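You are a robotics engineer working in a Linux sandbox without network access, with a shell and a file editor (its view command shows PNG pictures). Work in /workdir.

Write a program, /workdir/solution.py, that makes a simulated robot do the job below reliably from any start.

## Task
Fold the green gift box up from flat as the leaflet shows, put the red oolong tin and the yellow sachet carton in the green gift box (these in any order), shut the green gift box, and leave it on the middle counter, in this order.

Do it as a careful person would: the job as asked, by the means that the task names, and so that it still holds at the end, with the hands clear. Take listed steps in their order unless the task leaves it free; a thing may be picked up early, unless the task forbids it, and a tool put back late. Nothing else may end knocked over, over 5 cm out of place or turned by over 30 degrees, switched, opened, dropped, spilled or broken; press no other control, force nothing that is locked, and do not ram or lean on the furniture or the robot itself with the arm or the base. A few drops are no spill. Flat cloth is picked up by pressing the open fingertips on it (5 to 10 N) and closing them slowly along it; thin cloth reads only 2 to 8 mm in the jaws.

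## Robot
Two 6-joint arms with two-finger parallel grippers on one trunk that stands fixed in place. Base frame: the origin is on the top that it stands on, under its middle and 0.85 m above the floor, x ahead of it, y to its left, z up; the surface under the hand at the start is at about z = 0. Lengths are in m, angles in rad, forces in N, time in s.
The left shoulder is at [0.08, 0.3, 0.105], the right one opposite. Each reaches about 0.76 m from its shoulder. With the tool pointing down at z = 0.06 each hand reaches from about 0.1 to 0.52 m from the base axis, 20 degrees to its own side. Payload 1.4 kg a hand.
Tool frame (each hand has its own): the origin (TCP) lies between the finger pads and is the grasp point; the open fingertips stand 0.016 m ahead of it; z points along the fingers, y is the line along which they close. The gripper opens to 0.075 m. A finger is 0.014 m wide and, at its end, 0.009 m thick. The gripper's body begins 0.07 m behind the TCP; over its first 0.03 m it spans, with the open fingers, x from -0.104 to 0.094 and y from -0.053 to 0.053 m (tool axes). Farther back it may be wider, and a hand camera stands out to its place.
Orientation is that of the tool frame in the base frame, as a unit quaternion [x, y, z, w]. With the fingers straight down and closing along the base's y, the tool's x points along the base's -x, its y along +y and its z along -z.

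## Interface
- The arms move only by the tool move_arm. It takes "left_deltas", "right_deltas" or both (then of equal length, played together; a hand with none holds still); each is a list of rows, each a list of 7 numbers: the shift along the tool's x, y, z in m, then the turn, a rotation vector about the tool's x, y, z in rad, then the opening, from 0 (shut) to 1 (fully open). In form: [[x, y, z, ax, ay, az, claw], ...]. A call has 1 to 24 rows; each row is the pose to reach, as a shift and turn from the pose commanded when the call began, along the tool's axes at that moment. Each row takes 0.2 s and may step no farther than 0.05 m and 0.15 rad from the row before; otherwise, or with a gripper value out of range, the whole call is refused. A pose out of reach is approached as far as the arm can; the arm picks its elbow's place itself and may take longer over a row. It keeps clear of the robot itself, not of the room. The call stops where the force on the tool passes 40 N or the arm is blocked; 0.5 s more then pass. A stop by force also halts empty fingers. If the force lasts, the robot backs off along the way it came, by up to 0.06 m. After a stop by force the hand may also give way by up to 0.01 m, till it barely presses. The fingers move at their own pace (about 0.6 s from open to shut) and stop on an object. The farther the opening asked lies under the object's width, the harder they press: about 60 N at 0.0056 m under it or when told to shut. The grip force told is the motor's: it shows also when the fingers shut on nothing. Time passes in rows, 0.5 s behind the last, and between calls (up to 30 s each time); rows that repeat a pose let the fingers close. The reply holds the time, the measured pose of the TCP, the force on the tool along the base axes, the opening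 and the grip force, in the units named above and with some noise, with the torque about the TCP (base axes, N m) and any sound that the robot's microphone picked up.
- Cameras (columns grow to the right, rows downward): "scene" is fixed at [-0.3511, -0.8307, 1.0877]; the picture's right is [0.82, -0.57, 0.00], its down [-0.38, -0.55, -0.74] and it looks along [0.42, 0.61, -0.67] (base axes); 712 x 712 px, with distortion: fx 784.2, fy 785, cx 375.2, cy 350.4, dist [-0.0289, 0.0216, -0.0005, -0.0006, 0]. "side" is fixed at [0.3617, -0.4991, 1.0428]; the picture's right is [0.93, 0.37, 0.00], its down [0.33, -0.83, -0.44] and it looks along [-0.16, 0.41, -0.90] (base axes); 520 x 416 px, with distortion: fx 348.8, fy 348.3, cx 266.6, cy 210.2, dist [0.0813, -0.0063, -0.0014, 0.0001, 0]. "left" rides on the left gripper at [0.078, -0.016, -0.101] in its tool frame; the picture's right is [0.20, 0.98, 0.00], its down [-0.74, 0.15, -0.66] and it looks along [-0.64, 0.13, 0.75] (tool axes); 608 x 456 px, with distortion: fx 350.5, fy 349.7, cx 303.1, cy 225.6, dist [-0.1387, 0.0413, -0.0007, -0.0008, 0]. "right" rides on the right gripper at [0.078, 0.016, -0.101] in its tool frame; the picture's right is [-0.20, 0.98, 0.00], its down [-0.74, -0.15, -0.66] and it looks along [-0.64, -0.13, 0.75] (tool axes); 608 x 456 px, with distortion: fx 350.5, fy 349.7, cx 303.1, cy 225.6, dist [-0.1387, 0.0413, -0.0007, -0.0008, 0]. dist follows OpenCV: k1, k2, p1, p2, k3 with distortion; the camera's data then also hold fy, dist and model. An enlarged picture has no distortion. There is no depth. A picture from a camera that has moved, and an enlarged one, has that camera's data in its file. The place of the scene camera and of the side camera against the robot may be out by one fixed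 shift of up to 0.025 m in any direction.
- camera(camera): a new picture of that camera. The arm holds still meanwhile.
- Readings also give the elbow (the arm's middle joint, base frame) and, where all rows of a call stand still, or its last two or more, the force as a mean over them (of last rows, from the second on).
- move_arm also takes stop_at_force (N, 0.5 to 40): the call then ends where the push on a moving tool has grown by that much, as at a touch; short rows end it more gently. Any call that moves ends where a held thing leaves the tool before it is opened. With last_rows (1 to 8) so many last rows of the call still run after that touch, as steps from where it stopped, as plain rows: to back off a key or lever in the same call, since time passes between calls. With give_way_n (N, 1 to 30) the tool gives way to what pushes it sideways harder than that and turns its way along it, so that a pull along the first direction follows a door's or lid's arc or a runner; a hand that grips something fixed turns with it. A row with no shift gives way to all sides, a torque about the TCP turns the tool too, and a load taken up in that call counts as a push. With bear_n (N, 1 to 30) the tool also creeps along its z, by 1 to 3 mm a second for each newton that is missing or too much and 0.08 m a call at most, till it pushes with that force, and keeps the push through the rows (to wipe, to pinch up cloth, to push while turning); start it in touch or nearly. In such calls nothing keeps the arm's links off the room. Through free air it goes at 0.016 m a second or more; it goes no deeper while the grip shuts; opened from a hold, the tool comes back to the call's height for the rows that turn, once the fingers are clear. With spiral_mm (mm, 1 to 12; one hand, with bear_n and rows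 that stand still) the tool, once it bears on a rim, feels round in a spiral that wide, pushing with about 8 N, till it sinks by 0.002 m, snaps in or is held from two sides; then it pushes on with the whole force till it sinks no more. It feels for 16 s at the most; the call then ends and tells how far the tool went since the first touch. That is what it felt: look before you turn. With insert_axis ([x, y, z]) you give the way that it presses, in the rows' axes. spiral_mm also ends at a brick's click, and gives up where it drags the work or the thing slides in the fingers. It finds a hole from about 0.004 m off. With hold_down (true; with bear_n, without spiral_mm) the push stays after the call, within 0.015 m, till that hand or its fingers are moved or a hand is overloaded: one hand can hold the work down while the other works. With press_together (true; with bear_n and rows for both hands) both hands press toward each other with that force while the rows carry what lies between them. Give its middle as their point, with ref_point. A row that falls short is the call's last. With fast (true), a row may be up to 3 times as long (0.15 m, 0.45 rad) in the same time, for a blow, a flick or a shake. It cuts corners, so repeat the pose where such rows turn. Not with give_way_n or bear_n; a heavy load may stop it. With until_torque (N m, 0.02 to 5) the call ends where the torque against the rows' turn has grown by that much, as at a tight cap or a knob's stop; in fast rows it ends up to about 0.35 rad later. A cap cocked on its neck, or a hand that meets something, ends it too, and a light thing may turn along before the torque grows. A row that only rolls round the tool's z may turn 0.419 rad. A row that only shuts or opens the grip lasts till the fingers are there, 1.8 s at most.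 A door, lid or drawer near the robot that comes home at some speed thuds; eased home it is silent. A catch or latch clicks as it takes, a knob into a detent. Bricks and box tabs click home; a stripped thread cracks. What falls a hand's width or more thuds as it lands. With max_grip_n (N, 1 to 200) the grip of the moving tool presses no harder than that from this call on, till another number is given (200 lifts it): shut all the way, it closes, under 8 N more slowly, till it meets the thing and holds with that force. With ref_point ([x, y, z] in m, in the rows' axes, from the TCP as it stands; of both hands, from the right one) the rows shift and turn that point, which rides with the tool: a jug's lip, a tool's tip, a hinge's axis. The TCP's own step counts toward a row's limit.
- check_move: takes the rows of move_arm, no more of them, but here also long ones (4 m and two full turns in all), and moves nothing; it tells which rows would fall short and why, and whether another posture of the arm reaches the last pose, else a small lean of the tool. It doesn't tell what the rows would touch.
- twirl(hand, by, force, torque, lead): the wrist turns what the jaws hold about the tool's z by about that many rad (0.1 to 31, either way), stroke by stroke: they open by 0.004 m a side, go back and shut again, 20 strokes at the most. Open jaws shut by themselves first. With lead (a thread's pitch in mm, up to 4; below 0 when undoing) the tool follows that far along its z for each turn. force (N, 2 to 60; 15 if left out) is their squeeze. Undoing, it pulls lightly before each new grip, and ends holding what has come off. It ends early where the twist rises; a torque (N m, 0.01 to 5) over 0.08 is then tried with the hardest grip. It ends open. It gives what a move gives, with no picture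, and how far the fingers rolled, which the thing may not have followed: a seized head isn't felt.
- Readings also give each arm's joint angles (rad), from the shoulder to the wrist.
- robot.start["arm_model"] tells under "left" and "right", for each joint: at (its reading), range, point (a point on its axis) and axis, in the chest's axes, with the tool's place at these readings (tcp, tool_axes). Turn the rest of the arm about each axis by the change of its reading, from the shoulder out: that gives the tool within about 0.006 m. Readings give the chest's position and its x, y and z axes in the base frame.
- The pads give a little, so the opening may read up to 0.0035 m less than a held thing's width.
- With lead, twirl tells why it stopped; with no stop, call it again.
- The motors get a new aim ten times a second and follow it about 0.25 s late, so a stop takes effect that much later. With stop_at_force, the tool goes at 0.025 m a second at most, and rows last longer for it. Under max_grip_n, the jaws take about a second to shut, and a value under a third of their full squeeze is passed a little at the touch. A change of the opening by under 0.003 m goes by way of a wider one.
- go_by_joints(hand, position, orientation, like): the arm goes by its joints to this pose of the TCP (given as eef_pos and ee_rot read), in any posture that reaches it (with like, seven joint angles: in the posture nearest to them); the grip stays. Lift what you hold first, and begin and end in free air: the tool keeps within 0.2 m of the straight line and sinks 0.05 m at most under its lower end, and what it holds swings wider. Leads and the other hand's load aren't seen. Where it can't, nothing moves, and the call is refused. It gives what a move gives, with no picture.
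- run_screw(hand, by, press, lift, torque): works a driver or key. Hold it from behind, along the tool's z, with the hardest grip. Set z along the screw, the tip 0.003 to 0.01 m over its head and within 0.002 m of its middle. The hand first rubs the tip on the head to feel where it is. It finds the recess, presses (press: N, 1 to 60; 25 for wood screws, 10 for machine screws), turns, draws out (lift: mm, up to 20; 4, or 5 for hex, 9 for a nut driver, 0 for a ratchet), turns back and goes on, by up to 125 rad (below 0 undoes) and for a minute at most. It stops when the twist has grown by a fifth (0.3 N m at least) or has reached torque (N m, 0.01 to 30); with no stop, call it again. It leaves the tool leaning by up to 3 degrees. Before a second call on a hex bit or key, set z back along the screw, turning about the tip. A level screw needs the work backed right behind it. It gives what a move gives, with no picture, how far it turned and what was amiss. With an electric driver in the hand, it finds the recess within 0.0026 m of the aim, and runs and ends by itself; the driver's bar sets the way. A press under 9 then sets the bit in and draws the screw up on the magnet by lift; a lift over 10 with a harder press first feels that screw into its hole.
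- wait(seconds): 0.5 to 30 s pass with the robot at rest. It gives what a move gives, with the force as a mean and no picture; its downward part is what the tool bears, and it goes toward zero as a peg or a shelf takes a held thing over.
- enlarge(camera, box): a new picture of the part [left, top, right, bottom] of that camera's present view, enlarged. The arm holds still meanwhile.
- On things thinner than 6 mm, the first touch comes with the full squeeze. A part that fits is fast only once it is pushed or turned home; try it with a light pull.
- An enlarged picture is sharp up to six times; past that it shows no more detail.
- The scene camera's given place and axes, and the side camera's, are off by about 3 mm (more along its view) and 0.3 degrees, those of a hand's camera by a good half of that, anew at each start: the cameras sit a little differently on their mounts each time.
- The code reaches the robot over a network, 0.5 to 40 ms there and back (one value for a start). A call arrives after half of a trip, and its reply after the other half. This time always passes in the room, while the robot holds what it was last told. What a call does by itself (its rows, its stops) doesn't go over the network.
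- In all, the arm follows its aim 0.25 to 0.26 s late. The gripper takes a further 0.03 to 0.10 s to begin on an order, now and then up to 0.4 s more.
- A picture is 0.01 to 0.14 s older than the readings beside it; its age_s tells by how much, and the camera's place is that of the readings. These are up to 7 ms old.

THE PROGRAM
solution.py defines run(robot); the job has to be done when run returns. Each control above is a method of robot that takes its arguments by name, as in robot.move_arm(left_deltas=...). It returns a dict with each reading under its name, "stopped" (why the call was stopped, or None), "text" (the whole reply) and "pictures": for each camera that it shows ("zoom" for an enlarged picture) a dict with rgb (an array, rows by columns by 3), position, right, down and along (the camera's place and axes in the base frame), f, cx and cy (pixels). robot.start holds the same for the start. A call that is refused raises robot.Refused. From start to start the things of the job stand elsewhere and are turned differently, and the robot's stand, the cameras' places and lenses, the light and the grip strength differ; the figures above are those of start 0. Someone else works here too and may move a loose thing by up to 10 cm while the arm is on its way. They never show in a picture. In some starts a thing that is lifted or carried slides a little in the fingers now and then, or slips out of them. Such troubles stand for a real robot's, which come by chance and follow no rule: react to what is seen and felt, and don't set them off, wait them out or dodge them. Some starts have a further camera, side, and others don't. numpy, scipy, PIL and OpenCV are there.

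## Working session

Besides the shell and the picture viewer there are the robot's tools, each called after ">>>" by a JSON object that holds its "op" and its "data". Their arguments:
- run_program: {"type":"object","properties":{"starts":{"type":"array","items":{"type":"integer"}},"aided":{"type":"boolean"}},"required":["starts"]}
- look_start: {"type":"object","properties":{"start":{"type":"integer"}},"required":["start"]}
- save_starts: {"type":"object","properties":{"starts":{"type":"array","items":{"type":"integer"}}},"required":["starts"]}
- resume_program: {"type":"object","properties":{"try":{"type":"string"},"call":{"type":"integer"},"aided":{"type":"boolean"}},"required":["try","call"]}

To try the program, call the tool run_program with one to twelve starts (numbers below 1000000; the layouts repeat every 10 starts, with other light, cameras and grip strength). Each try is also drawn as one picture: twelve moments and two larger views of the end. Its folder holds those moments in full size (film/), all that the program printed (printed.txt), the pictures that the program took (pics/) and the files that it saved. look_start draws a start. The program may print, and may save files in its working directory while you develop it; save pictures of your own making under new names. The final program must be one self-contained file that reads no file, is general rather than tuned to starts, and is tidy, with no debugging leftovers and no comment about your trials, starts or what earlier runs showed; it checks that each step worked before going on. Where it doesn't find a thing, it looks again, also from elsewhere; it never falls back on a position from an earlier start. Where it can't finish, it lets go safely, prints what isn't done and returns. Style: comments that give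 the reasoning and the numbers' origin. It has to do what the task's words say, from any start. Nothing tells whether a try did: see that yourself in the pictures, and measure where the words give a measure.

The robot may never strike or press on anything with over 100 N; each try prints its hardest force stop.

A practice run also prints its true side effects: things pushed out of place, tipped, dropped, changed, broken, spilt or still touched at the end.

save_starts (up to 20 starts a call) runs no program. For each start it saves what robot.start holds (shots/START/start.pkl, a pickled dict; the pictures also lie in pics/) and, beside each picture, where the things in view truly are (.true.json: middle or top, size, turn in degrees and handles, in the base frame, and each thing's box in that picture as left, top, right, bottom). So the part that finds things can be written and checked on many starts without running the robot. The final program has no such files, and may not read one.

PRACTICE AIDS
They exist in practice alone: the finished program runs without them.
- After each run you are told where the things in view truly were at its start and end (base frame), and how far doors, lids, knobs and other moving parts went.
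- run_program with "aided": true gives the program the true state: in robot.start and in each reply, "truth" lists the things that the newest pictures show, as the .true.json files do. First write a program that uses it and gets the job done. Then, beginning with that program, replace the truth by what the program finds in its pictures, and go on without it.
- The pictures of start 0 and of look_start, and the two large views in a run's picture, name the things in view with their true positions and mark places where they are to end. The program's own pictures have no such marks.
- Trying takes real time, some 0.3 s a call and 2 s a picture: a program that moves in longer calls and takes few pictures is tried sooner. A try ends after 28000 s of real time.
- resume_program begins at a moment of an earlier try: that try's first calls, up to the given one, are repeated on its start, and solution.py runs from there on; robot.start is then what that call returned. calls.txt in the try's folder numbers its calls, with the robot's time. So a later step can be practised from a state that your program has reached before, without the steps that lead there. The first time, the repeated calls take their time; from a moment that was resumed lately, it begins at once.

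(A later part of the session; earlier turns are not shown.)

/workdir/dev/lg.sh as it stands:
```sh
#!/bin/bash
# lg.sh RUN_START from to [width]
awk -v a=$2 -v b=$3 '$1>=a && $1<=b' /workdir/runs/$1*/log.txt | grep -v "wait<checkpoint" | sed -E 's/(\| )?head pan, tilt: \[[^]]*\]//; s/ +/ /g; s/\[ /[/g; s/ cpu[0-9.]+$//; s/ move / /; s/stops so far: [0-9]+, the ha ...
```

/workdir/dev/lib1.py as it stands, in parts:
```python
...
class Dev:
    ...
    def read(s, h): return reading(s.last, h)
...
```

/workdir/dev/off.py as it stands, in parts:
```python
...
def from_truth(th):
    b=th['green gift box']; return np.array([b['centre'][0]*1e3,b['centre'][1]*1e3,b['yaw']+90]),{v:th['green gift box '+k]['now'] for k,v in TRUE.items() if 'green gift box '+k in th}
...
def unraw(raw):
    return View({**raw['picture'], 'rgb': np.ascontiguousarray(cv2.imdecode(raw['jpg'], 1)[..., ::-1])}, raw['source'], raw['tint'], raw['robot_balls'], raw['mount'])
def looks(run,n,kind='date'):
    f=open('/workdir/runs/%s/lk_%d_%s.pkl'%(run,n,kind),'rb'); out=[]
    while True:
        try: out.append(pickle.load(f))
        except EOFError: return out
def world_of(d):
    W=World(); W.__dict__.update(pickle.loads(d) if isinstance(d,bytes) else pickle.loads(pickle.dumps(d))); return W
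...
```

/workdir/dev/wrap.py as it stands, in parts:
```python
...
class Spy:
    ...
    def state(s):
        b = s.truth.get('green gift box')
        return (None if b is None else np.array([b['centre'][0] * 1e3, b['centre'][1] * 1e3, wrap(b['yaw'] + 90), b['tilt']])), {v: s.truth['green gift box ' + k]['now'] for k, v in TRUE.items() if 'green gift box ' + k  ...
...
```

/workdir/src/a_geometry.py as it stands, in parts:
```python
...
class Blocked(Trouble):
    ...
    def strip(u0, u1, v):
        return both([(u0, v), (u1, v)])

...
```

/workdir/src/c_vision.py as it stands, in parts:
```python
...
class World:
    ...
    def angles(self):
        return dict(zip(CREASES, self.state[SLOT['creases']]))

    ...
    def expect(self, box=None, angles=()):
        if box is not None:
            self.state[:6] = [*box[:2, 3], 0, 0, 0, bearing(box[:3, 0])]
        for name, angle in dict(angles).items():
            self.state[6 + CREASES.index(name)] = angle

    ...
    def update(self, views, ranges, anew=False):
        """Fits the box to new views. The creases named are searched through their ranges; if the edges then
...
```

```bash
cd /workdir; dev/lg.sh 095_start165 419 482 210
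```

```text
 419 829.7 ====== roll_side -1 cpu 131
 420 833.7 travel<approach<roll_side r15 F[2 1 2] w44.1 g0 
 422 833.7 U[scri] fit 0.93 box [246.7 41.6 1.3] err [4.7 1.6 -0.7] F 88 B 84 tuck 42 feL 89 beL 89 oL 90 tL 83 iL 96 feR 83 beR 79 oR 38 tR 45(40)
 423 835.0 approach<roll_side r1 F[-1 -1 -2] w44.1 g0 
 424 840.5 roll_side r22 F[1 0 3] w40.5 g1 {feR90 beR90 oR90 tR88 iR15}
 425 842.6 withdraw<release<make_room<roll_side l8 F[-1 -2 -3] w28.3 g0 
 426 847.6 travel<park<make_room<roll_side l20 F[-3 -1 -2] w28.3 g0 
 427 849.4 roll_side r6 F[1 -3 1] w32.0 g1 {box244,50,2 tR93 iR43}
 428 851.2 roll_side r4 F[-1 -3 0] w27.2 g2 {box243,44,1 iR65}
 429 853.2 roll_side r7 F[1 6 4] w8.6 g42 {box245,52,1^2 tR70 iR110}
 430 854.4 roll_side r3 F[0 1 22] w8.6 g41 
 431 856.3 roll_side r7 F[-1 -1 14] w10.6 g8 {box239,40,3}
 432 857.7 roll_side r4 F[0 0 -3] w23.6 g0 
 433 859.5 roll_side r6 F[1 0 -4] w55.6 g0 
 434 861.6 face<inspect<roll_side r6 F[1 3 2] w55.6 g0 
 436 861.6 U[scri] fit 0.86 box [243.8 41.5 2.4] err [4.8 0.5 -0.6] F 88 B 84 tuck 42 feL 89 beL 89 oL 91 tL 83 iL 96 feR 83(90) beR 79(90!) oR 89 tR 83(70!) iR 96(109!)
 437 864.8 face<inspect<roll_side r6 F[-3 0 -3] w55.6 g0 
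 439 864.8 U[scriri] fit 0.87 box [243.8 41.9 2.3] err [4.8 0.9 -0.7] F 88 B 84 tuck 42 feL 89 beL 89 oL 92 tL 83 iL 96 feR 81(90!) beR 79(90!) oR 90 tR 83(70!) iR 96(109!)
 440 868.5 face<inspect<roll_side r6 F[3 1 3] w55.6 g0 
 442 868.5 U[scririri] fit 0.91 box [243.8 42.1 2.3] err [4.8 1.1 -0.7] F 88 B 84 tuck 42 feL 89 beL 89 oL 92 tL 83 iL 96 feR 80(90!) beR 79(90!) oR 89 tR 83(70!) iR 96(109!)
 443 870.6 ====== seat_tab -1 cpu 137
 444 874.4 travel<park<hold_front<seat_tab r16 F[-6 1 -2] w55.6 g0 
 445 880.2 travel<approach<pinch<hold_front<seat_tab l24 F[3 0 3] w28.3 g0 
 446 882.1 travel<approach<pinch<hold_front<seat_tab l7 F[3 -2 2] w28.3 g0 
 448 882.1 U[scle] fit 0.91 box [243.7 42.3 2.6] err [4.7 1.3 -0.4] F 87 B 84 tuck 42 feL 89 beL 89 oL 90 tL 83 iL 96 feR 89 beR 89 oR 90 tR 83(70!) iR 96(109!)
 449 883.3 approach<pinch<hold_front<seat_tab l1 F[3 0 2] w28.3 g0 
 450 884.6 pinch<hold_front<seat_tab l4 F[2 0 4] w28.3 g0 
 451 886.2 shut_on_card<pinch<hold_front<seat_tab l5 F[-1 0 2] w2.4 g59 {box242,41,2}
 452 887.5 hold_front<seat_tab l4 F[2 -3 5] w2.6 g59 {box244,37,1}
 453 887.5 U[sc] fit 0.89 box [247.9 38.9 1. ] err [3.9 1.9 -0. ] F 88 B 85 tuck 42 feL 89 beL 89 oL 90 tL 83 iL 96 feR 89 beR 89 oR 90 tR 83(70!) iR 96(109!)
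 454 892.0 travel<approach<press_wall<seat_tab r16 F[0 -1 2] w0.0 g46 
 456 892.0 U[scri] fit 0.89 box [247.8 38.8 0.9] err [4.8 1.8 -0.1] F 88 B 84 tuck 42 feL 89 beL 89 oL 90 tL 83 iL 96 feR 89 beR 89 oR 90 tR 83(70!) iR 96(109!)
 457 893.4 approach<press_wall<seat_tab r1 F[-1 -4 -2] w0.0 g45 
 458 897.2 press_wall<seat_tab r16 F[1 6 8] w0.0 g45 
 459 899.0 withdraw<seat_tab r6 F[0 -1 -4] w0.0 g45 
 461 899.0 U[scri] fit 0.89 box [246.8 37.8 0.3] err [3.8 0.8 -0.7] F 88 B 84 tuck 42 feL 89 beL 89 oL 90 tL 83 iL 96 feR 89 beR 89 oR 90 tR 83(70!) iR 96(108!)
 462 900.8 ====== seat_tab -1 cpu 140
 463 901.7 travel<approach<press_wall<seat_tab r1 F[-2 -2 -1] w0.0 g45 
 465 901.7 U[scri] fit 0.87 box [246.6 37.3 0.1] err [3.6 0.3 -0.9] F 88 B 84 tuck 42 feL 89 beL 89 oL 90 tL 83 iL 96 feR 89 beR 89 oR 89 tR 83(70!) iR 96(108!)
 466 903.3 approach<press_wall<seat_tab r1 F[1 1 -1] w0.0 g45 
 467 907.1 press_wall<seat_tab r16 F[3 5 12] w0.0 g45 {iR107}
 468 908.9 withdraw<seat_tab r6 F[2 -1 -4] w0.0 g46 
 470 908.9 U[scri] fit 0.89 box [246.5 38. 0.2] err [4.5 1. -0.8] F 88 B 85 tuck 42 feL 89 beL 89 oL 90 tL 83 iL 96 feR 89 beR 89 oR 90 tR 83(70!) iR 96(107!)
 471 910.7 ====== seat_tab -1 cpu 142
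 472 913.8 travel<approach<press_wall<seat_tab r8 F[-2 0 0] w0.0 g45 
 474 913.8 U[scri] fit 0.88 box [246.5 37.8 0.2] err [4.5 0.8 -0.8] F 88 B 85 tuck 42 feL 89 beL 89 oL 90 tL 83 iL 96 feR 89 beR 89 oR 89 tR 83(70!) iR 96(107!)
 475 915.2 approach<press_wall<seat_tab r1 F[-3 -2 -3] w0.0 g46 
 476 919.0 press_wall<seat_tab r16 F[2 1 12] w0.0 g45 
 477 920.8 withdraw<seat_tab r6 F[0 0 -3] w0.0 g45 {feR85 beR82 oR51 tR51 iR64}
 479 920.8 U[scri] fit 0.53 box [246.6 36.4 0.4] err [4.6 -0.6 -0.6] F 87 B 85 tuck 42 feL 89 beL 89 oL 90 tL 83 iL 96 feR 89(85) beR 89(82) oR 90(51!) tR 83(51!) iR 96(64!)
 480 920.8 U[scri] fit 0.56 box [246.6 37.7 0.3] err [4.6 0.7 -0.7] F 87 B 85 tuck 42 feL 89 beL 89 oL 90 tL 83 iL 96 feR 89(85) beR 89(82) oR 90(51!) tR 83(51!) iR 96(64!)
 481 924.5 ====== pack carton cpu 146
 482 926.9 withdraw<release<pack l8 F[-2 -1 -3] w28.4 g0 
```

```bash
cd /workdir; cat dev/wrap.py; grep -n "clicked" src/*.py; grep -n "POOR_FIT =\|GOOD_FIT\b.*=" src/*.py | head
```

```text
# ======================================================================= DEV WRAPPER (not in the final program)
import glob as _glob, json as _json, pickle as _pickle, time as _time, traceback as _tb, os as _os, sys as _sys
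np.set_printoptions(precision=1, suppress=True, linewidth=220)
TRUE = {'front wall': 'front', 'back wall': 'back', 'lid': 'lid', 'tuck flap': 'tuck'}
for _s, _k in (('left', 'L'), ('right', 'R')):
    TRUE.update({_s + ' ' + a: b + _k for a, b in (('front ear', 'front ear'), ('back ear', 'back ear'), ('lid wing', 'wing'), ('outer wall', 'outer'), ('wall top', 'top'), ('inner wall', 'inner'))})
CHEAT = False; STOP_AT = None; MAX_TROUBLES = 4; MAX_TIME = 1900; PROBE = False
class Halt(Exception): pass
def short(n): return n.replace('front ear', 'fe').replace('back ear', 'be').replace('outer', 'o').replace('inner', 'i').replace('wing', 'w').replace('top', 't').replace('front', 'F').replace('back', 'B')
class Spy:
    def __init__(s, robot):
        s.r = robot; s.start = robot.start; s.Refused = robot.Refused; s.n = 0; s.truth = {}; s.fresh = {}; s.t = robot.start.get('time_s', 0)
        s.f = open('log.txt', 'w'); s.take(robot.start)
    def log(s, *a): print('%4d %6.1f' % (s.n, s.t), *a, file=s.f, flush=True)
    def take(s, r):
        for t in r.get('truth') or []: s.truth[t['name']] = t; s.fresh[t['name']] = s.n
        s.t = r.get('time_s', s.t)
    def __getattr__(s, tool):
        def f(**k):
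            who = '<'.join(x.name for x in _tb.extract_stack(limit=12)[::-1] if x.name not in ('f', 'call', 'send', 'move_together', 'move', 'follow', '<listcomp>', 'work', 'run', 'step', '<module>', 'wrapped', '_run_code', '_run_module_as_main', 'main'))[:60]
            s.n += 1
            try: r = getattr(s.r, tool)(**k)
            except s.Refused as e: s.log(tool, who, 'REFUSED', e); raise
            s.take(r)
            if tool in ('camera', 'enlarge'):
                for p in r['pictures'].values(): p['call'] = s.n
                return r
            hs = [h for h in HANDS if h + '_deltas' in k] or ([k['hand']] if 'hand' in k else [])
            extra = [l for l in r['text'].split('\n') if not re.match(r'(left_|right_|time_s|chest|done|truth)', l) and l.strip() and 'joints allow' not in l and 'head pan' not in l]
            if 'would meet' in r['text']:
                P = [balls(h, inverse(h, pose(np.array(r[h + '_eef_pos']) * 1e3, Rotation.from_quat(r[h + '_ee_rot']).as_matrix()))[0], r[h + '_gripper_width'] * 1e3)[0] for h in HANDS]
                D = norm(P[0][:, None] - P[1][None], axis=2) - RADII[:, None] - RADII; a, b = np.unravel_index(D.argmin(), D.shape)
                s.log('MEET', a - IN_HAND, b - IN_HAND, '%.0f' % D.min(), r['left_joint angles'], r['right_joint angles'])
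            s.log(tool[:4], who, *['%s%d F%s w%.1f g%.0f' % (h[0], len(k.get(h + '_deltas', ())), np.round(r[h + '_wrist_force']).astype(int), r[h + '_gripper_width'] * 1e3, r[h + '_finger_force']) for h in hs], ' | '.join(extra)[:230], s.delta())
            return r
        return f
    def delta(s):
        b, a = s.state()
        if b is None: return ''
        b0, a0 = s.__dict__.setdefault('seen', (b.copy(), dict(a))); out = []
        if norm(b[:2] - b0[:2]) > 3 or abs(b[2] - b0[2]) > 2 or abs(b[3] - b0[3]) > 1.5: out.append('box%d,%d,%d' % tuple(b[:3]) + ('^%d' % b[3] if b[3] else '')); b0[:] = b
        for n in a:
            if abs(a[n] - a0.get(n, 0)) > 2.5: out.append('%s%.0f' % (short(n), a[n])); a0[n] = a[n]
        return '{' + ' '.join(out) + '}' if out else ''
    def state(s):
        b = s.truth.get('green gift box')
        return (None if b is None else np.array([b['centre'][0] * 1e3, b['centre'][1] * 1e3, wrap(b['yaw'] + 90), b['tilt']])), {v: s.truth['green gift box ' + k]['now'] for k, v in TRUE.items() if 'green gift box ' + k in s.truth}
_view_init = View.__init__
def _init(self, picture, source, tint, robot_balls, mount=None):
    _view_init(self, picture, source, tint, robot_balls, mount)
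    self.raw = dict(picture={k: v for k, v in picture.items() if k != 'rgb'}, jpg=cv2.imencode('.png', picture['rgb'][..., ::-1], [cv2.IMWRITE_PNG_COMPRESSION, 1])[1], source=source, tint=tint, robot_balls=robot_balls, mount=mount)
View.__init__ = _init
SPY = None
def _record(name):
    inner = getattr(World, name)
    def wrapped(self, views, *a, **k):
        before = _pickle.dumps(self.__dict__); c0 = _time.process_time()
        out = inner(self, views, *a, **k); cpu = _time.process_time() - c0
        vs = views if isinstance(views, list) else [views]; tb, ta = SPY.state()
        with open('lk_%d_%s.pkl' % (SPY.n, name[-4:]), 'ab') as f: _pickle.dump(dict(n=SPY.n, name=name, before=before, after=self.__dict__, views=[v.raw for v in vs], a=a, k=k, truth=dict(SPY.truth), fresh=dict(SPY.fresh), out=out), f)
        if name in ('update', 'find_blank', 'calibrate'):
            e = self.angles; txt = '%s[%s] fit %.2f n%d box %s' % (name[:6].upper(), ''.join(v.source[:2] for v in vs), self.agreement, 0, self.state[[0, 1, 5]])
            if tb is not None: txt += ' err %s' % (self.state[[0, 1, 5]] - tb[:3]) + (' TILT%d' % tb[3] if tb[3] else '')
            txt += ' ' + ' '.join('%s %.0f%s' % (short(n), e[n], '' if abs(e[n] - ta.get(n, e[n])) < 3 else '(%.0f%s)' % (ta[n], '!' * int(abs(e[n] - ta[n]) > 8))) for n in CREASES if abs(e[n]) > 3 or abs(ta.get(n, 0)) > 3)
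            SPY.log(txt, 'cpu%.1f' % cpu)
            if CHEAT and name == 'update' and tb is not None:
                self.expect(flat(*tb[:3]), ta); self.covariance[:22], self.covariance[:, :22] = 0, 0; self.covariance[:22, :22] = np.eye(22); self.agreement = 1
        elif name == 'find_item':
            t = SPY.truth.get({'tin': 'red oolong tin', 'carton': 'yellow sachet carton'}[a[0]])
            SPY.log('ITEM', a[0], ''.join(v.source[:2] for v in vs), None if out is None else (out[:3, 3], round(bearing(out[:3, 0]) % 180)), t and ('true', np.array(t['centre']) * 1e3, t['yaw'] % 180, t['tilt']))
        else: SPY.log('LEAFLET', self.leaflet, [(t['centre'][0] * 1e3 - 96.5, t['centre'][1] * 1e3) for n, t in SPY.truth.items() if 'leaflet' in n])
        return out
    setattr(World, name, wrapped)
for _n in ('update', 'find_blank', 'calibrate', 'find_item', 'find_leaflet'): _record(_n)
_gb = World.green_beyond
def _gb2(self, views, angles):
    out = _gb(self, views, angles); SPY.log('BEYOND', [_gb(self, [v], angles).round() for v in views]); return out
World.green_beyond = _gb2
class DevJob(Job):
    troubles = 0; hist = ()
    def checkpoint(s):
        s.wait(.5); r = s.reply
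        d = {k: v for k, v in s.__dict__.items() if k not in ('robot', 'reply', 'wide', 'world', 'arms')}
        _pickle.dump(dict(job=d, world=s.world.__dict__, arms={h: a.__dict__ for h, a in s.arms.items()}, wide={k: v.raw for k, v in s.wide.items()}, n=SPY.n, truth=SPY.truth), open('ck_%d.pkl' % SPY.n, 'wb'))
        with open('ck.txt', 'a') as f: print(SPY.n, r['time_s'], *r['left_eef_pos'], *r['right_eef_pos'], file=f)
    def next_step(s):
        step = Job.next_step(s)
        label = step and ' '.join([step[0].__name__, *map(str, step[1:])])
        s.checkpoint()
        SPY.log('======', label, 'cpu %.0f' % _time.process_time()); s.hist += ('%s@%d' % (label and short(label).replace(' ', ''), SPY.n),)
        if SPY.t > MAX_TIME or STOP_AT and label and re.match(STOP_AT, label): raise Halt(label)
        return step
    def recover(s):
        SPY.log('TROUBLE', _sys.exc_info()[1], '>'.join('%s:%d' % (x.name, x.lineno) for x in _tb.extract_tb(_sys.exc_info()[2])[1:]))
        s.troubles += 1; s.hist += ('!',)
        if s.troubles > MAX_TROUBLES: raise Halt('too many troubles')
        Job.recover(s)
def unraw(raw):
    return View({**raw['picture'], 'rgb': np.ascontiguousarray(cv2.imdecode(raw['jpg'], 1)[..., ::-1])}, raw['source'], raw['tint'], raw['robot_balls'], raw['mount'])
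def restore(spy):
    r = spy.start; key = np.r_[r['time_s'] / 300, r['left_eef_pos'], r['right_eef_pos']]; best = []
    for f in _glob.glob('/workdir/runs/*/ck.txt'):
        for row in np.loadtxt(f, ndmin=2): best.append((round(norm(np.r_[row[1] / 300, row[2:]] - key), 4), f, int(row[0])))
    miss, f, n = min(best); print('resumed', f[14:-7], n, 'miss', miss)
    c = _pickle.load(open(f[:-4] + '_%d.pkl' % n, 'rb')); j = DevJob.__new__(DevJob); j.__dict__.update(c['job']); j.robot, j.reply = spy, r
    j.world = World(); j.world.__dict__.update(c['world']); j.arms = {h: Arm(None, None) for h in HANDS}
    for h in HANDS: j.arms[h].__dict__.update(c['arms'][h])
    j.wide = {k: unraw(v) for k, v in c['wide'].items()}; spy.n = c['n']; spy.truth = {**c['truth'], **spy.truth}; j.troubles = 0; j.hist = ()
    for k, v in Bench_defaults().items(): j.__dict__.setdefault(k, v)
    return j
def Bench_defaults(): return {'clicked': True, 'wary': 0, 'unheard': set(), 'tries': collections.Counter()}
def first(job): pass
def run(robot):
    global SPY
    SPY = Spy(robot); job = None
    try:
        if robot.start['time_s'] > 0: job = restore(SPY); first(job)
        else: job = DevJob(SPY); job.get_bearings()
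        job.work()
    except Trouble as e:
        print('Giving up:', e); SPY.log('GIVEUP', e, '>'.join('%s:%d' % (x.name, x.lineno) for x in _tb.extract_tb(e.__traceback__))); job.let_go()
    except Halt as e: print('halt', e)
    except Exception as e: print('CRASH', repr(e), [(f.name, f.lineno) for f in _tb.extract_tb(e.__traceback__)][-5:]); SPY.log(_tb.format_exc())
    SPY.log('END', job and job.missing()); print(len(job.hist), 'steps; last', *job.hist[-3:], 'missing', len(job.missing()), 'cpu %.0f' % _time.process_time(), 'MB', __import__('resource').getrusage(0).ru_maxrss // 1024)
NOSIDE = False
_spy_init = Spy.__init__
def _spy_init2(s, robot):
    _spy_init(s, robot)
    if NOSIDE: s.start = {**s.start, 'pictures': {k: v for k, v in s.start['pictures'].items() if k != 'side'}}
Spy.__init__ = _spy_init2
src/d_motion.py:53:        self.robot, self.reply, self.world, self.clicked = robot, robot.start, World(), False
src/d_motion.py:69:        self.clicked |= 'heard: click' in reply['text']
src/f_job.py:19:        self.unheard = set()    # the sides that stand, but whose tabs have not clicked
src/f_job.py:372:            self.clicked = False
src/f_job.py:405:            if not self.clicked:
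src/f_job.py:437:        """A tab that has not clicked sticks in the mouth of its slot: a corner of the fingertips presses on the
src/f_job.py:441:        if not self.clicked:
src/f_job.py:444:        if self.clicked:
src/c_vision.py:13:GOOD_FIT, POOR_FIT = .7, .55    # share of the expected edges that is found when the model is right, and wrong
```

```bash
cd /workdir; grep -h "====== seat_tab" runs/*/log.txt | wc -l; grep -l "====== seat_tab" runs/*/log.txt
```

```text
17
runs/087_start122/log.txt
runs/087_start125/log.txt
runs/089_start134/log.txt
runs/089_start138/log.txt
runs/091_start138/log.txt
runs/093_start150/log.txt
runs/093_start153/log.txt
runs/094_start159/log.txt
runs/095_start165/log.txt
runs/095_start166/log.txt
runs/095_start167/log.txt
runs/095_start174/log.txt
runs/095_start179/log.txt
```

```bash
cd /workdir; cat > dev/rs.py <<'E'
import glob,re,sys
for pat in sys.argv[1:]:
  for f in sorted(glob.glob('/workdir/runs/%s*/log.txt'%pat)):
    if '095_start164' in f or '093_start159' in f: continue
    L=[re.sub(r' +',' ',l).replace('[ ','[').strip() for l in open(f).read().split('\n')]
    cur=None;out=''
    for l in L:
        if '======' in l:
            if cur: print(out)
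            cur=None
            m=re.search(r'====== roll_side (-?1)',l)
            if m: cur='L' if m.group(1)=='1' else 'R'; out=f[14:-8].replace('_start',':')+' '+cur; n=0
        elif cur and re.search(r'move roll_side [lr]',l):
            n+=1
            m=re.search(r'\{(.*)\}',l); w=re.search(r' w([\d.]+) g(\d+)',l); F=re.search(r'F\[(.*?)\]',l).group(1).split()
            d=' '.join(x for x in (m.group(1).split() if m else []) if x[:2] in('t'+cur,'i'+cur))
            if float(w.group(1))<25 or 'click' in l: out+=' | w%s g%s y%s z%s %s%s'%(w.group(1),w.group(2),F[1],F[2],d,' CLICK'*('click' in l))
        elif cur and 'click' in l: out+=' lateCLICK'
E
python3 dev/rs.py 089 091 093 095 | cut -c1-200
```

```text
089:130 L | w8.8 g60 y-8 z9 tL69 iL111 | w8.9 g60 y-7 z19  | w9.8 g11 y-2 z13 tL84 iL96 CLICK | w24.1 g0 y3 z-1 
089:130 R | w8.5 g34 y5 z6 tR70 iR110 | w8.5 g34 y1 z20  | w9.4 g8 y1 z9 tR80 iR100 CLICK | w24.3 g0 y-1 z-3 
089:131 L | w8.7 g50 y-4 z9 tL70 iL110 | w8.7 g50 y-3 z22  | w9.6 g6 y-2 z7 tL86 iL94 CLICK | w23.7 g0 y-2 z-3 
089:131 R | w8.1 g50 y6 z5 tR70 iR110 | w8.1 g50 y0 z17  | w9.8 g6 y1 z8 tR84 iR96 CLICK | w23.9 g0 y0 z-3 
089:132 L | w8.4 g57 y3 z5 tL69 iL111 | w8.4 g57 y-1 z22  | w9.7 g6 y0 z8 tL89 iL91 CLICK | w23.7 g0 y-2 z-2 
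089:132 R | w8.5 g57 y2 z3 tR70 iR110 | w8.5 g57 y2 z17  | w9.7 g5 y-2 z6 tR92 iR89 CLICK | w23.9 g0 y1 z-3 
089:133 L | w8.9 g51 y-8 z7 tL70 iL110 | w8.9 g51 y-4 z23  | w10.1 g9 y-3 z10 tL84 iL97 CLICK | w23.9 g1 y0 z-2 
089:133 R | w8.6 g52 y1 z2 tR70 iR110 | w8.6 g50 y0 z22  | w9.5 g4 y2 z11 tR86 iR95 CLICK | w24.4 g0 y4 z0 
089:134 L | w8.2 g52 y-2 z4 tL71 iL109 | w8.2 g52 y2 z17  | w9.6 g6 y-3 z8 tL85 iL95 CLICK | w24.7 g0 y-2 z-2 
089:134 R | w8.8 g27 y5 z4 tR71 iR109 | w8.8 g27 y2 z14  | w9.3 g7 y-2 z7 tR78 iR102 | w23.8 g0 y0 z-2 
089:135 L | w8.2 g59 y-2 z5 iL114 | w8.2 g59 y0 z21  | w9.3 g6 y2 z10 tL62 iL118 | w24.1 g0 y-3 z-3 tL59 iL114
089:135 L | w8.4 g48 y-6 z5 iL122 | w8.4 g48 y-1 z22  | w10.3 g18 y2 z12  | w24.2 g1 y0 z-4 tL52 iL117
089:135 L | w8.1 g44 y-4 z8 tL57 iL122 | w8.1 g44 y-5 z23  | w9.3 g13 y-2 z16  | w24.6 g1 y-1 z-3 tL50 iL118
089:135 L | w7.8 g47 y-5 z2 tL57 iL123 | w7.8 g48 y-1 z20  | w9.7 g27 y-2 z10  | w23.7 g1 y-1 z-4 tL52 iL120
089:135 L | w7.7 g55 y-3 z4 iL123 | w7.7 g55 y-4 z17  | w9.5 g45 y3 z11 tL57 | w24.6 g1 y-5 z-2 tL52 iL117
089:135 L | w22.6 g0 y2 z0 tL53 iL105 | w7.9 g55 y-4 z7 tL56 iL123 | w8.0 g55 y-8 z16  | w8.4 g57 y-4 z9  | w23.7 g0 y-1 z-4 tL51 iL118
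089:135 L | w8.0 g57 y-4 z3 iL123 | w8.0 g57 y-1 z20  | w9.9 g16 y3 z6  | w24.0 g0 y-4 z-2 tL52 iL118
089:135 L | w8.0 g46 y-4 z3 tL56 iL123 | w8.1 g47 y-4 z19  | w9.9 g20 y-1 z11  | w23.7 g0 y0 z-3 tL51 iL117
089:135 L | w7.9 g54 y-5 z6 tL56 iL123 | w7.9 g54 y-4 z16  | w9.7 g16 y3 z7  | w23.8 g1 y-2 z-2 tL50 iL114
089:135 L | w8.0 g47 y-1 z6 iL123 | w8.0 g47 y-1 z14  | w9.4 g5 y0 z14 tL58 | w24.1 g0 y0 z-2 tL51 iL116
089:136 L | w8.6 g53 y-8 z8 tL70 iL110 | w8.7 g53 y-4 z20  | w10.1 g7 y-1 z8 tL86 iL95 CLICK | w24.3 g0 y1 z-2 
089:136 R | w8.4 g53 y6 z5 tR69 iR111 | w8.4 g53 y0 z21  | w9.6 g4 y1 z7 tR87 iR93 CLICK | w24.2 g1 y1 z-3 
089:138 L | w8.6 g57 y-5 z9 tL70 iL110 | w8.5 g57 y0 z21  | w10.0 g5 y-3 z8 tL86 iL94 CLICK | w24.2 g0 y0 z-3 
089:138 R | w8.5 g39 y5 z3 tR70 iR110 | w8.5 g39 y1 z19  | w9.1 g28 y0 z10 tR76 iR104 | w23.6 g0 y0 z-3 
089:139 L | w8.3 g60 y-3 z6 tL70 iL110 | w8.3 g60 y-5 z20  | w9.7 g7 y-2 z12 tL88 iL93 CLICK | w24.4 g0 y1 z-2 
089:139 R | w8.2 g60 y0 z4 tR71 iR109 | w8.2 g60 y1 z20  | w9.5 g8 y2 z11 tR87 iR93 CLICK | w23.6 g0 y-3 z-1 
093:150 L | w8.3 g60 y-8 z10 tL70 iL110 | w8.4 g60 y-6 z20  | w10.1 g9 y-2 z14 tL88 iL93 CLICK | w23.4 g0 y-4 z-1 
093:150 R | w8.9 g45 y3 z3 tR71 iR109 | w8.9 g45 y0 z21  | w9.4 g4 y2 z13  | w24.2 g0 y2 z-2 tR75 iR104
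093:151 L | w8.9 g49 y-6 z8 tL71 iL109 | w8.9 g49 y-2 z22  | w9.7 g6 y-1 z7 tL86 iL95 CLICK | w23.7 g0 y0 z-2 
093:151 R | w8.5 g51 y2 z3 tR71 iR109 | w8.5 g50 y0 z21  | w9.6 g4 y-1 z7 tR95 iR86 CLICK | w23.8 g0 y1 z-3 
093:152 L | w8.4 g57 y-1 z6 tL70 iL110 | w8.4 g57 y-2 z20  | w9.6 g11 y-2 z15 tL89 iL92 CLICK | w23.6 g0 y-2 z0 
093:152 R | w8.5 g57 y5 z6 tR71 iR109 | w8.5 g57 y0 z17  | w9.3 g6 y1 z9 tR92 iR88 CLICK | w24.0 g0 y0 z-3 
093:153 L | w8.4 g51 y-8 z11 tL66 iL114 | w8.4 g51 y-2 z20  | w9.7 g9 y-2 z12 tL84 iL96 CLICK | w23.8 g0 y0 z-4 
093:153 R | w8.6 g31 y5 z4 tR70 iR110 | w8.6 g31 y0 z21  | w9.3 g29 y-2 z13 tR78 iR103 | w24.1 g0 y3 z-2 
093:154 L | w8.3 g52 y-6 z8 tL70 iL110 | w8.3 g52 y-5 z20  | w9.5 g5 y-2 z7 tL91 iL90 CLICK | w24.3 g0 y1 z-2 
093:154 R | w8.2 g52 y-2 z3 tR71 iR109 | w8.2 g52 y0 z20  | w9.5 g4 y2 z13 tR88 iR92 CLICK | w24.1 g0 y0 z-4 
093:155 L | w8.4 g47 y-5 z7 tL69 iL111 | w8.4 g47 y-1 z22  | w9.6 g7 y-2 z9 tL92 iL88 CLICK | w23.9 g0 y1 z-2 
093:155 R | w8.6 g45 y4 z4 tR71 iR109 | w8.6 g44 y0 z19  | w9.4 g5 y0 z7 tR94 iR86 CLICK | w23.5 g0 y2 z-3 
093:156 L | w8.5 g53 y-5 z12 tL69 iL111 | w8.6 g53 y-3 z20  | w9.8 g5 y-2 z9 tL87 iL93 CLICK | w23.7 g0 y-5 z0 
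093:156 R | w9.1 g52 y6 z4 tR70 iR108 | w8.5 g49 y0 z21  | w9.5 g5 y2 z8 tR95 iR85 CLICK | w23.7 g0 y0 z-4 
093:157 L | w8.6 g51 y2 z7 tL70 iL110 | w8.7 g51 y-5 z22  | w9.6 g7 y-1 z10 tL88 iL93 CLICK | w23.7 g0 y0 z-3 
093:157 R | w8.5 g51 y4 z4 tR67 iR113 | w8.5 g51 y0 z21  | w10.0 g18 y-2 z5 tR90 iR90 CLICK | w24.4 g0 y0 z-3 
093:158 L | w8.4 g27 y-4 z10 tL69 iL111 | w8.4 g28 y0 z21  | w10.0 g1 y-1 z6 tL82 iL98 CLICK | w24.2 g0 y-1 z-2 
093:158 R | w8.4 g55 y5 z2 tR71 iR110 | w8.4 g54 y0 z22  | w10.3 g10 y-3 z8 tR87 iR93 CLICK | w23.9 g0 y0 z-3 
095:160 L | w8.2 g60 y0 z12 tL70 iL110 | w8.2 g60 y0 z20  | w13.3 g0 y-2 z1 tL91 iL90 CLICK | w24.7 g0 y0 z-4 
095:160 R | w8.5 g59 y1 z4 tR71 iR109 | w8.5 g58 y-3 z15  | w9.6 g6 y1 z9 tR95 iR85 CLICK | w23.6 g0 y-1 z-1 
095:161 L | w8.3 g50 y-6 z8 tL70 iL110 | w8.4 g50 y-2 z22  | w9.8 g10 y-3 z11 tL86 iL95 CLICK | w23.7 g0 y1 z-2 
095:161 R | w8.6 g50 y-3 z2 tR71 iR109 | w8.6 g50 y0 z21  | w8.9 g49 y1 z7 tR94 iR87 CLICK | w24.3 g0 y-1 z-3 
095:162 L | w8.6 g57 y-7 z7 tL69 iL111 | w8.6 g57 y-3 z17  | w10.1 g6 y-2 z7 tL87 iL94 CLICK | w23.8 g0 y-4 z-2 
095:162 R | w8.5 g57 y4 z6 tR69 iR111 | w8.5 g58 y1 z20  | w9.6 g5 y2 z9 tR87 iR94 CLICK | w24.4 g0 y-3 z-2 
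095:163 L | w8.4 g51 y-1 z10 tL70 iL110 | w8.4 g51 y-5 z20  | w9.7 g5 y-3 z9 tL90 iL90 CLICK | w23.7 g0 y-1 z-3 
095:163 R | w8.4 g51 y1 z3 tR71 iR109 | w8.4 g51 y-2 z20  | w9.6 g4 y2 z7 tR94 iR86 CLICK | w24.0 g0 y0 z-4 
095:165 L | w8.0 g59 y-7 z11 tL69 iL111 | w8.0 g59 y-7 z18  | w9.6 g6 y-3 z7 tL86 iL95 CLICK | w23.9 g0 y0 z-3 
095:165 R | w8.6 g42 y6 z4 tR70 iR110 | w8.6 g41 y1 z22  | w10.6 g8 y-1 z14  | w23.6 g0 y0 z-3 
095:166 L | w8.4 g53 y-2 z6 tL69 iL111 | w8.5 g53 y-5 z19  | w9.9 g12 y-2 z15 tL86 iL95 CLICK | w23.6 g0 y1 z-2 
095:166 R | w8.7 g37 y3 z4 tR70 iR111 | w8.7 g37 y-1 z22  | w8.9 g52 y-1 z9 tR75 iR105 | w23.7 g0 y-1 z-2 
095:167 L | w8.6 g50 y-8 z8 tL70 iL110 | w8.6 g50 y-3 z21  | w9.8 g5 y-2 z8 tL85 iL95 CLICK | w24.4 g0 y-2 z-2 
095:167 R | w8.6 g25 y6 z5 tR70 iR110 | w8.6 g26 y-1 z21  | w9.5 g5 y-1 z12 tR79 iR101 | w24.4 g0 y5 z-1 
095:168 L | w8.4 g56 y1 z7 tL69 iL111 | w8.5 g57 y-6 z20  | w9.9 g12 y-2 z14 tL85 iL96 CLICK | w24.0 g0 y4 z-2 
095:168 R | w8.5 g54 y4 z5 tR70 iR110 | w8.5 g54 y1 z21  | w9.7 g6 y1 z9 tR87 iR94 CLICK | w23.7 g0 y1 z-4 
095:169 L | w8.2 g60 y-7 z7 tL69 iL112 | w8.2 g60 y-5 z20  | w9.5 g5 y-1 z8 tL87 iL94 CLICK | w23.9 g0 y-2 z-2 
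095:169 R | w8.4 g60 y5 z5 tR71 iR109 | w8.4 g60 y-1 z20  | w9.3 g7 y1 z12 tR93 iR88 CLICK | w24.4 g0 y1 z-3 
095:174 L | w8.6 g50 y-6 z10 tL69 iL111 | w8.6 g51 y-3 z20  | w9.7 g10 y-2 z12 tL85 iL95 CLICK | w23.5 g0 y1 z-3 
095:174 R | w8.5 g27 y2 z3 tR69 iR111 | w8.5 g27 y2 z18  | w9.8 g0 y-3 z9 tR77 iR104 | w23.8 g0 y4 z0 
095:179 L | w23.2 g28 y5 z3 tL89 iL74 | w8.5 g60 y-6 z9 tL68 iL112 | w8.5 g60 y-2 z22  | w9.9 g7 y-2 z8 tL89 iL91 CLICK | w24.4 g0 y0 z-3 
095:179 R | w8.8 g32 y6 z3 tR70 iR110 | w8.8 g32 y1 z22  | w8.4 g60 y-4 z10 tR73 iR107 | w24.2 g0 y1 z-2 tR76 iR103
```

```bash
cd /workdir; cat > /tmp/fb.py <<'E'
import sys,re,glob
sys.path.insert(0,'/workdir/dev'); exec(open('/workdir/dev/off.py').read())
for f in sorted(glob.glob('/workdir/runs/09[35]*/log.txt')):
    run=f.split('/')[-2]; ns=[]; on=False
    for l in open(f):
        if '======' in l: on='fold_back' in l
        if on and 'UPDATE' in l: ns.append(int(l.split()[0]))
    for n in sorted(set(ns)):
        try: LL=looks(run,n)
        except FileNotFoundError: continue
        L=LL[0]; r=L['a'][0]
        if not r: continue
        vs=[unraw(v) for v in L['views']]; b,a=from_truth(L['truth']); old=world_of(L['after']).angles
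        W=world_of(L['before'])
        if 'front' not in r:
            W.expect(angles={'back':135,'lid':0}); W.update(vs,{})
            print(run,n,'mid  true B%.0f lid%.0f | old B%.0f lid%.0f | new B%.0f lid%.0f fit %.2f'%(a['back'],a['lid'],old['back'],old['lid'],W.angles['back'],W.angles['lid'],W.agreement),(W.state[[0,1,5]]-b))
        else:
            W.expect(angles={'front':78}); W.update(vs,{**r,'front':(70,88)})
            print(run,n,'end  true F%.0f B%.0f | old F%.0f B%.0f | new F%.0f B%.0f fit %.2f'%(a['front'],a['back'],old['front'],old['back'],W.angles['front'],W.angles['back'],W.agreement))
E
time python3 /tmp/fb.py | sort -k3,3 -s
```

```text
093_start150 179 end  true F75 B89 | old F75 B90 | new F75 B90 fit 0.95
093_start151 184 end  true F77 B90 | old F77 B91 | new F77 B91 fit 0.95
093_start152 185 end  true F77 B89 | old F77 B89 | new F77 B89 fit 0.93
093_start153 181 end  true F75 B88 | old F75 B89 | new F75 B89 fit 0.91
093_start154 176 end  true F75 B88 | old F74 B89 | new F74 B89 fit 0.95
093_start155 183 end  true F79 B89 | old F78 B91 | new F78 B91 fit 0.95
093_start156 181 end  true F76 B89 | old F75 B90 | new F75 B90 fit 0.94
093_start157 201 end  true F76 B89 | old F75 B90 | new F75 B90 fit 0.94
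093_start158 187 end  true F80 B87 | old F80 B88 | new F80 B88 fit 0.94
093_start159 205 end  true F77 B88 | old F77 B89 | new F77 B89 fit 0.94
095_start160 185 end  true F76 B87 | old F65 B87 | new F76 B88 fit 0.94
095_start161 185 end  true F74 B89 | old F64 B89 | new F73 B90 fit 0.94
095_start162 184 end  true F77 B89 | old F76 B90 | new F76 B90 fit 0.93
095_start163 195 end  true F76 B88 | old F82 B89 | new F75 B89 fit 0.94
095_start163 198 end  true F76 B88 | old F75 B89 | new F75 B89 fit 0.93
095_start164 176 end  true F77 B78 | old F77 B79 | new F77 B79 fit 0.89
095_start165 186 end  true F76 B88 | old F61 B89 | new F75 B89 fit 0.92
095_start166 188 end  true F78 B87 | old F82 B88 | new F78 B88 fit 0.92
095_start166 191 end  true F78 B87 | old F78 B88 | new F78 B88 fit 0.92
095_start167 183 end  true F76 B90 | old F75 B91 | new F75 B91 fit 0.93
095_start168 185 end  true F77 B87 | old F77 B88 | new F77 B88 fit 0.93
095_start169 204 end  true F77 B88 | old F63 B88 | new F76 B89 fit 0.95
095_start174 180 end  true F74 B89 | old F73 B90 | new F73 B90 fit 0.91
095_start179 205 end  true F74 B90 | old F73 B90 | new F73 B90 fit 0.95
093_start150 165 mid  true B136 lid0 | old B136 lid-1 | new B136 lid-1 fit 0.88 [-5.2 -1.9 -0. ]
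093_start151 170 mid  true B136 lid0 | old B137 lid-1 | new B137 lid-0 fit 0.87 [ 0.4 -2.3  0.2]
093_start152 171 mid  true B136 lid0 | old B135 lid3 | new B136 lid1 fit 0.89 [ 8.2 -0.5 -0. ]
093_start153 167 mid  true B136 lid0 | old B143 lid-11 | new B136 lid0 fit 0.90 [ 8.1  1.5 -0.1]
093_start154 162 mid  true B136 lid-0 | old B137 lid-1 | new B136 lid-1 fit 0.91 [-4.5 -1.6  0. ]
093_start155 169 mid  true B136 lid0 | old B129 lid14 | new B134 lid4 fit 0.87 [12.9 -2.3  0.4]
093_start156 167 mid  true B136 lid0 | old B136 lid-2 | new B136 lid-1 fit 0.85 [ 8.3 -3.7 -0.3]
093_start157 188 mid  true B136 lid-0 | old B136 lid-1 | new B136 lid-1 fit 0.86 [-4.5 -4.  -0.3]
093_start158 172 mid  true B136 lid-0 | old B136 lid-0 | new B136 lid-0 fit 0.90 [ 1.8  2.7 -0.4]
093_start159 191 mid  true B136 lid-0 | old B137 lid-1 | new B136 lid-1 fit 0.86 [ 3.8 -2.2 -0.3]
095_start160 171 mid  true B136 lid0 | old B136 lid-1 | new B136 lid-0 fit 0.83 [-4.2  0.9  0.1]
095_start161 171 mid  true B136 lid0 | old B137 lid-1 | new B136 lid-1 fit 0.86 [-0.9 -2.8  0. ]
095_start162 170 mid  true B136 lid0 | old B137 lid-1 | new B136 lid0 fit 0.76 [-2.6  3.  -0.1]
095_start163 181 mid  true B136 lid-0 | old B135 lid1 | new B135 lid1 fit 0.84 [5.8 1.  0.1]
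095_start164 162 mid  true B136 lid-0 | old B124 lid19 | new B137 lid-1 fit 0.88 [2.4 2.  1. ]
095_start164 186 mid  true B136 lid0 | old B125 lid18 | new B137 lid0 fit 0.89 [ 1.7 -0.8  0.6]
095_start165 172 mid  true B136 lid0 | old B136 lid-0 | new B136 lid-0 fit 0.84 [ 3.8 -0.2  0.1]
095_start166 174 mid  true B136 lid-0 | old B128 lid16 | new B137 lid-0 fit 0.93 [-5.  -2.7  0.4]
095_start167 169 mid  true B136 lid-0 | old B136 lid-1 | new B136 lid-1 fit 0.90 [-2.2 -2.6 -0.2]
095_start168 171 mid  true B136 lid-0 | old B135 lid2 | new B136 lid1 fit 0.88 [-3.4  1.2 -0.1]
095_start169 191 mid  true B136 lid0 | old B132 lid7 | new B136 lid-0 fit 0.85 [-6.2 -1.4  0. ]
095_start174 166 mid  true B136 lid0 | old B136 lid2 | new B136 lid1 fit 0.88 [-2.4 -1.4 -0.6]
095_start179 192 mid  true B136 lid0 | old B132 lid6 | new B136 lid-1 fit 0.85 [-9.2 -3.8  0.6]
real	0m29.584s
user	0m37.180s
sys	0m0.:00s
```

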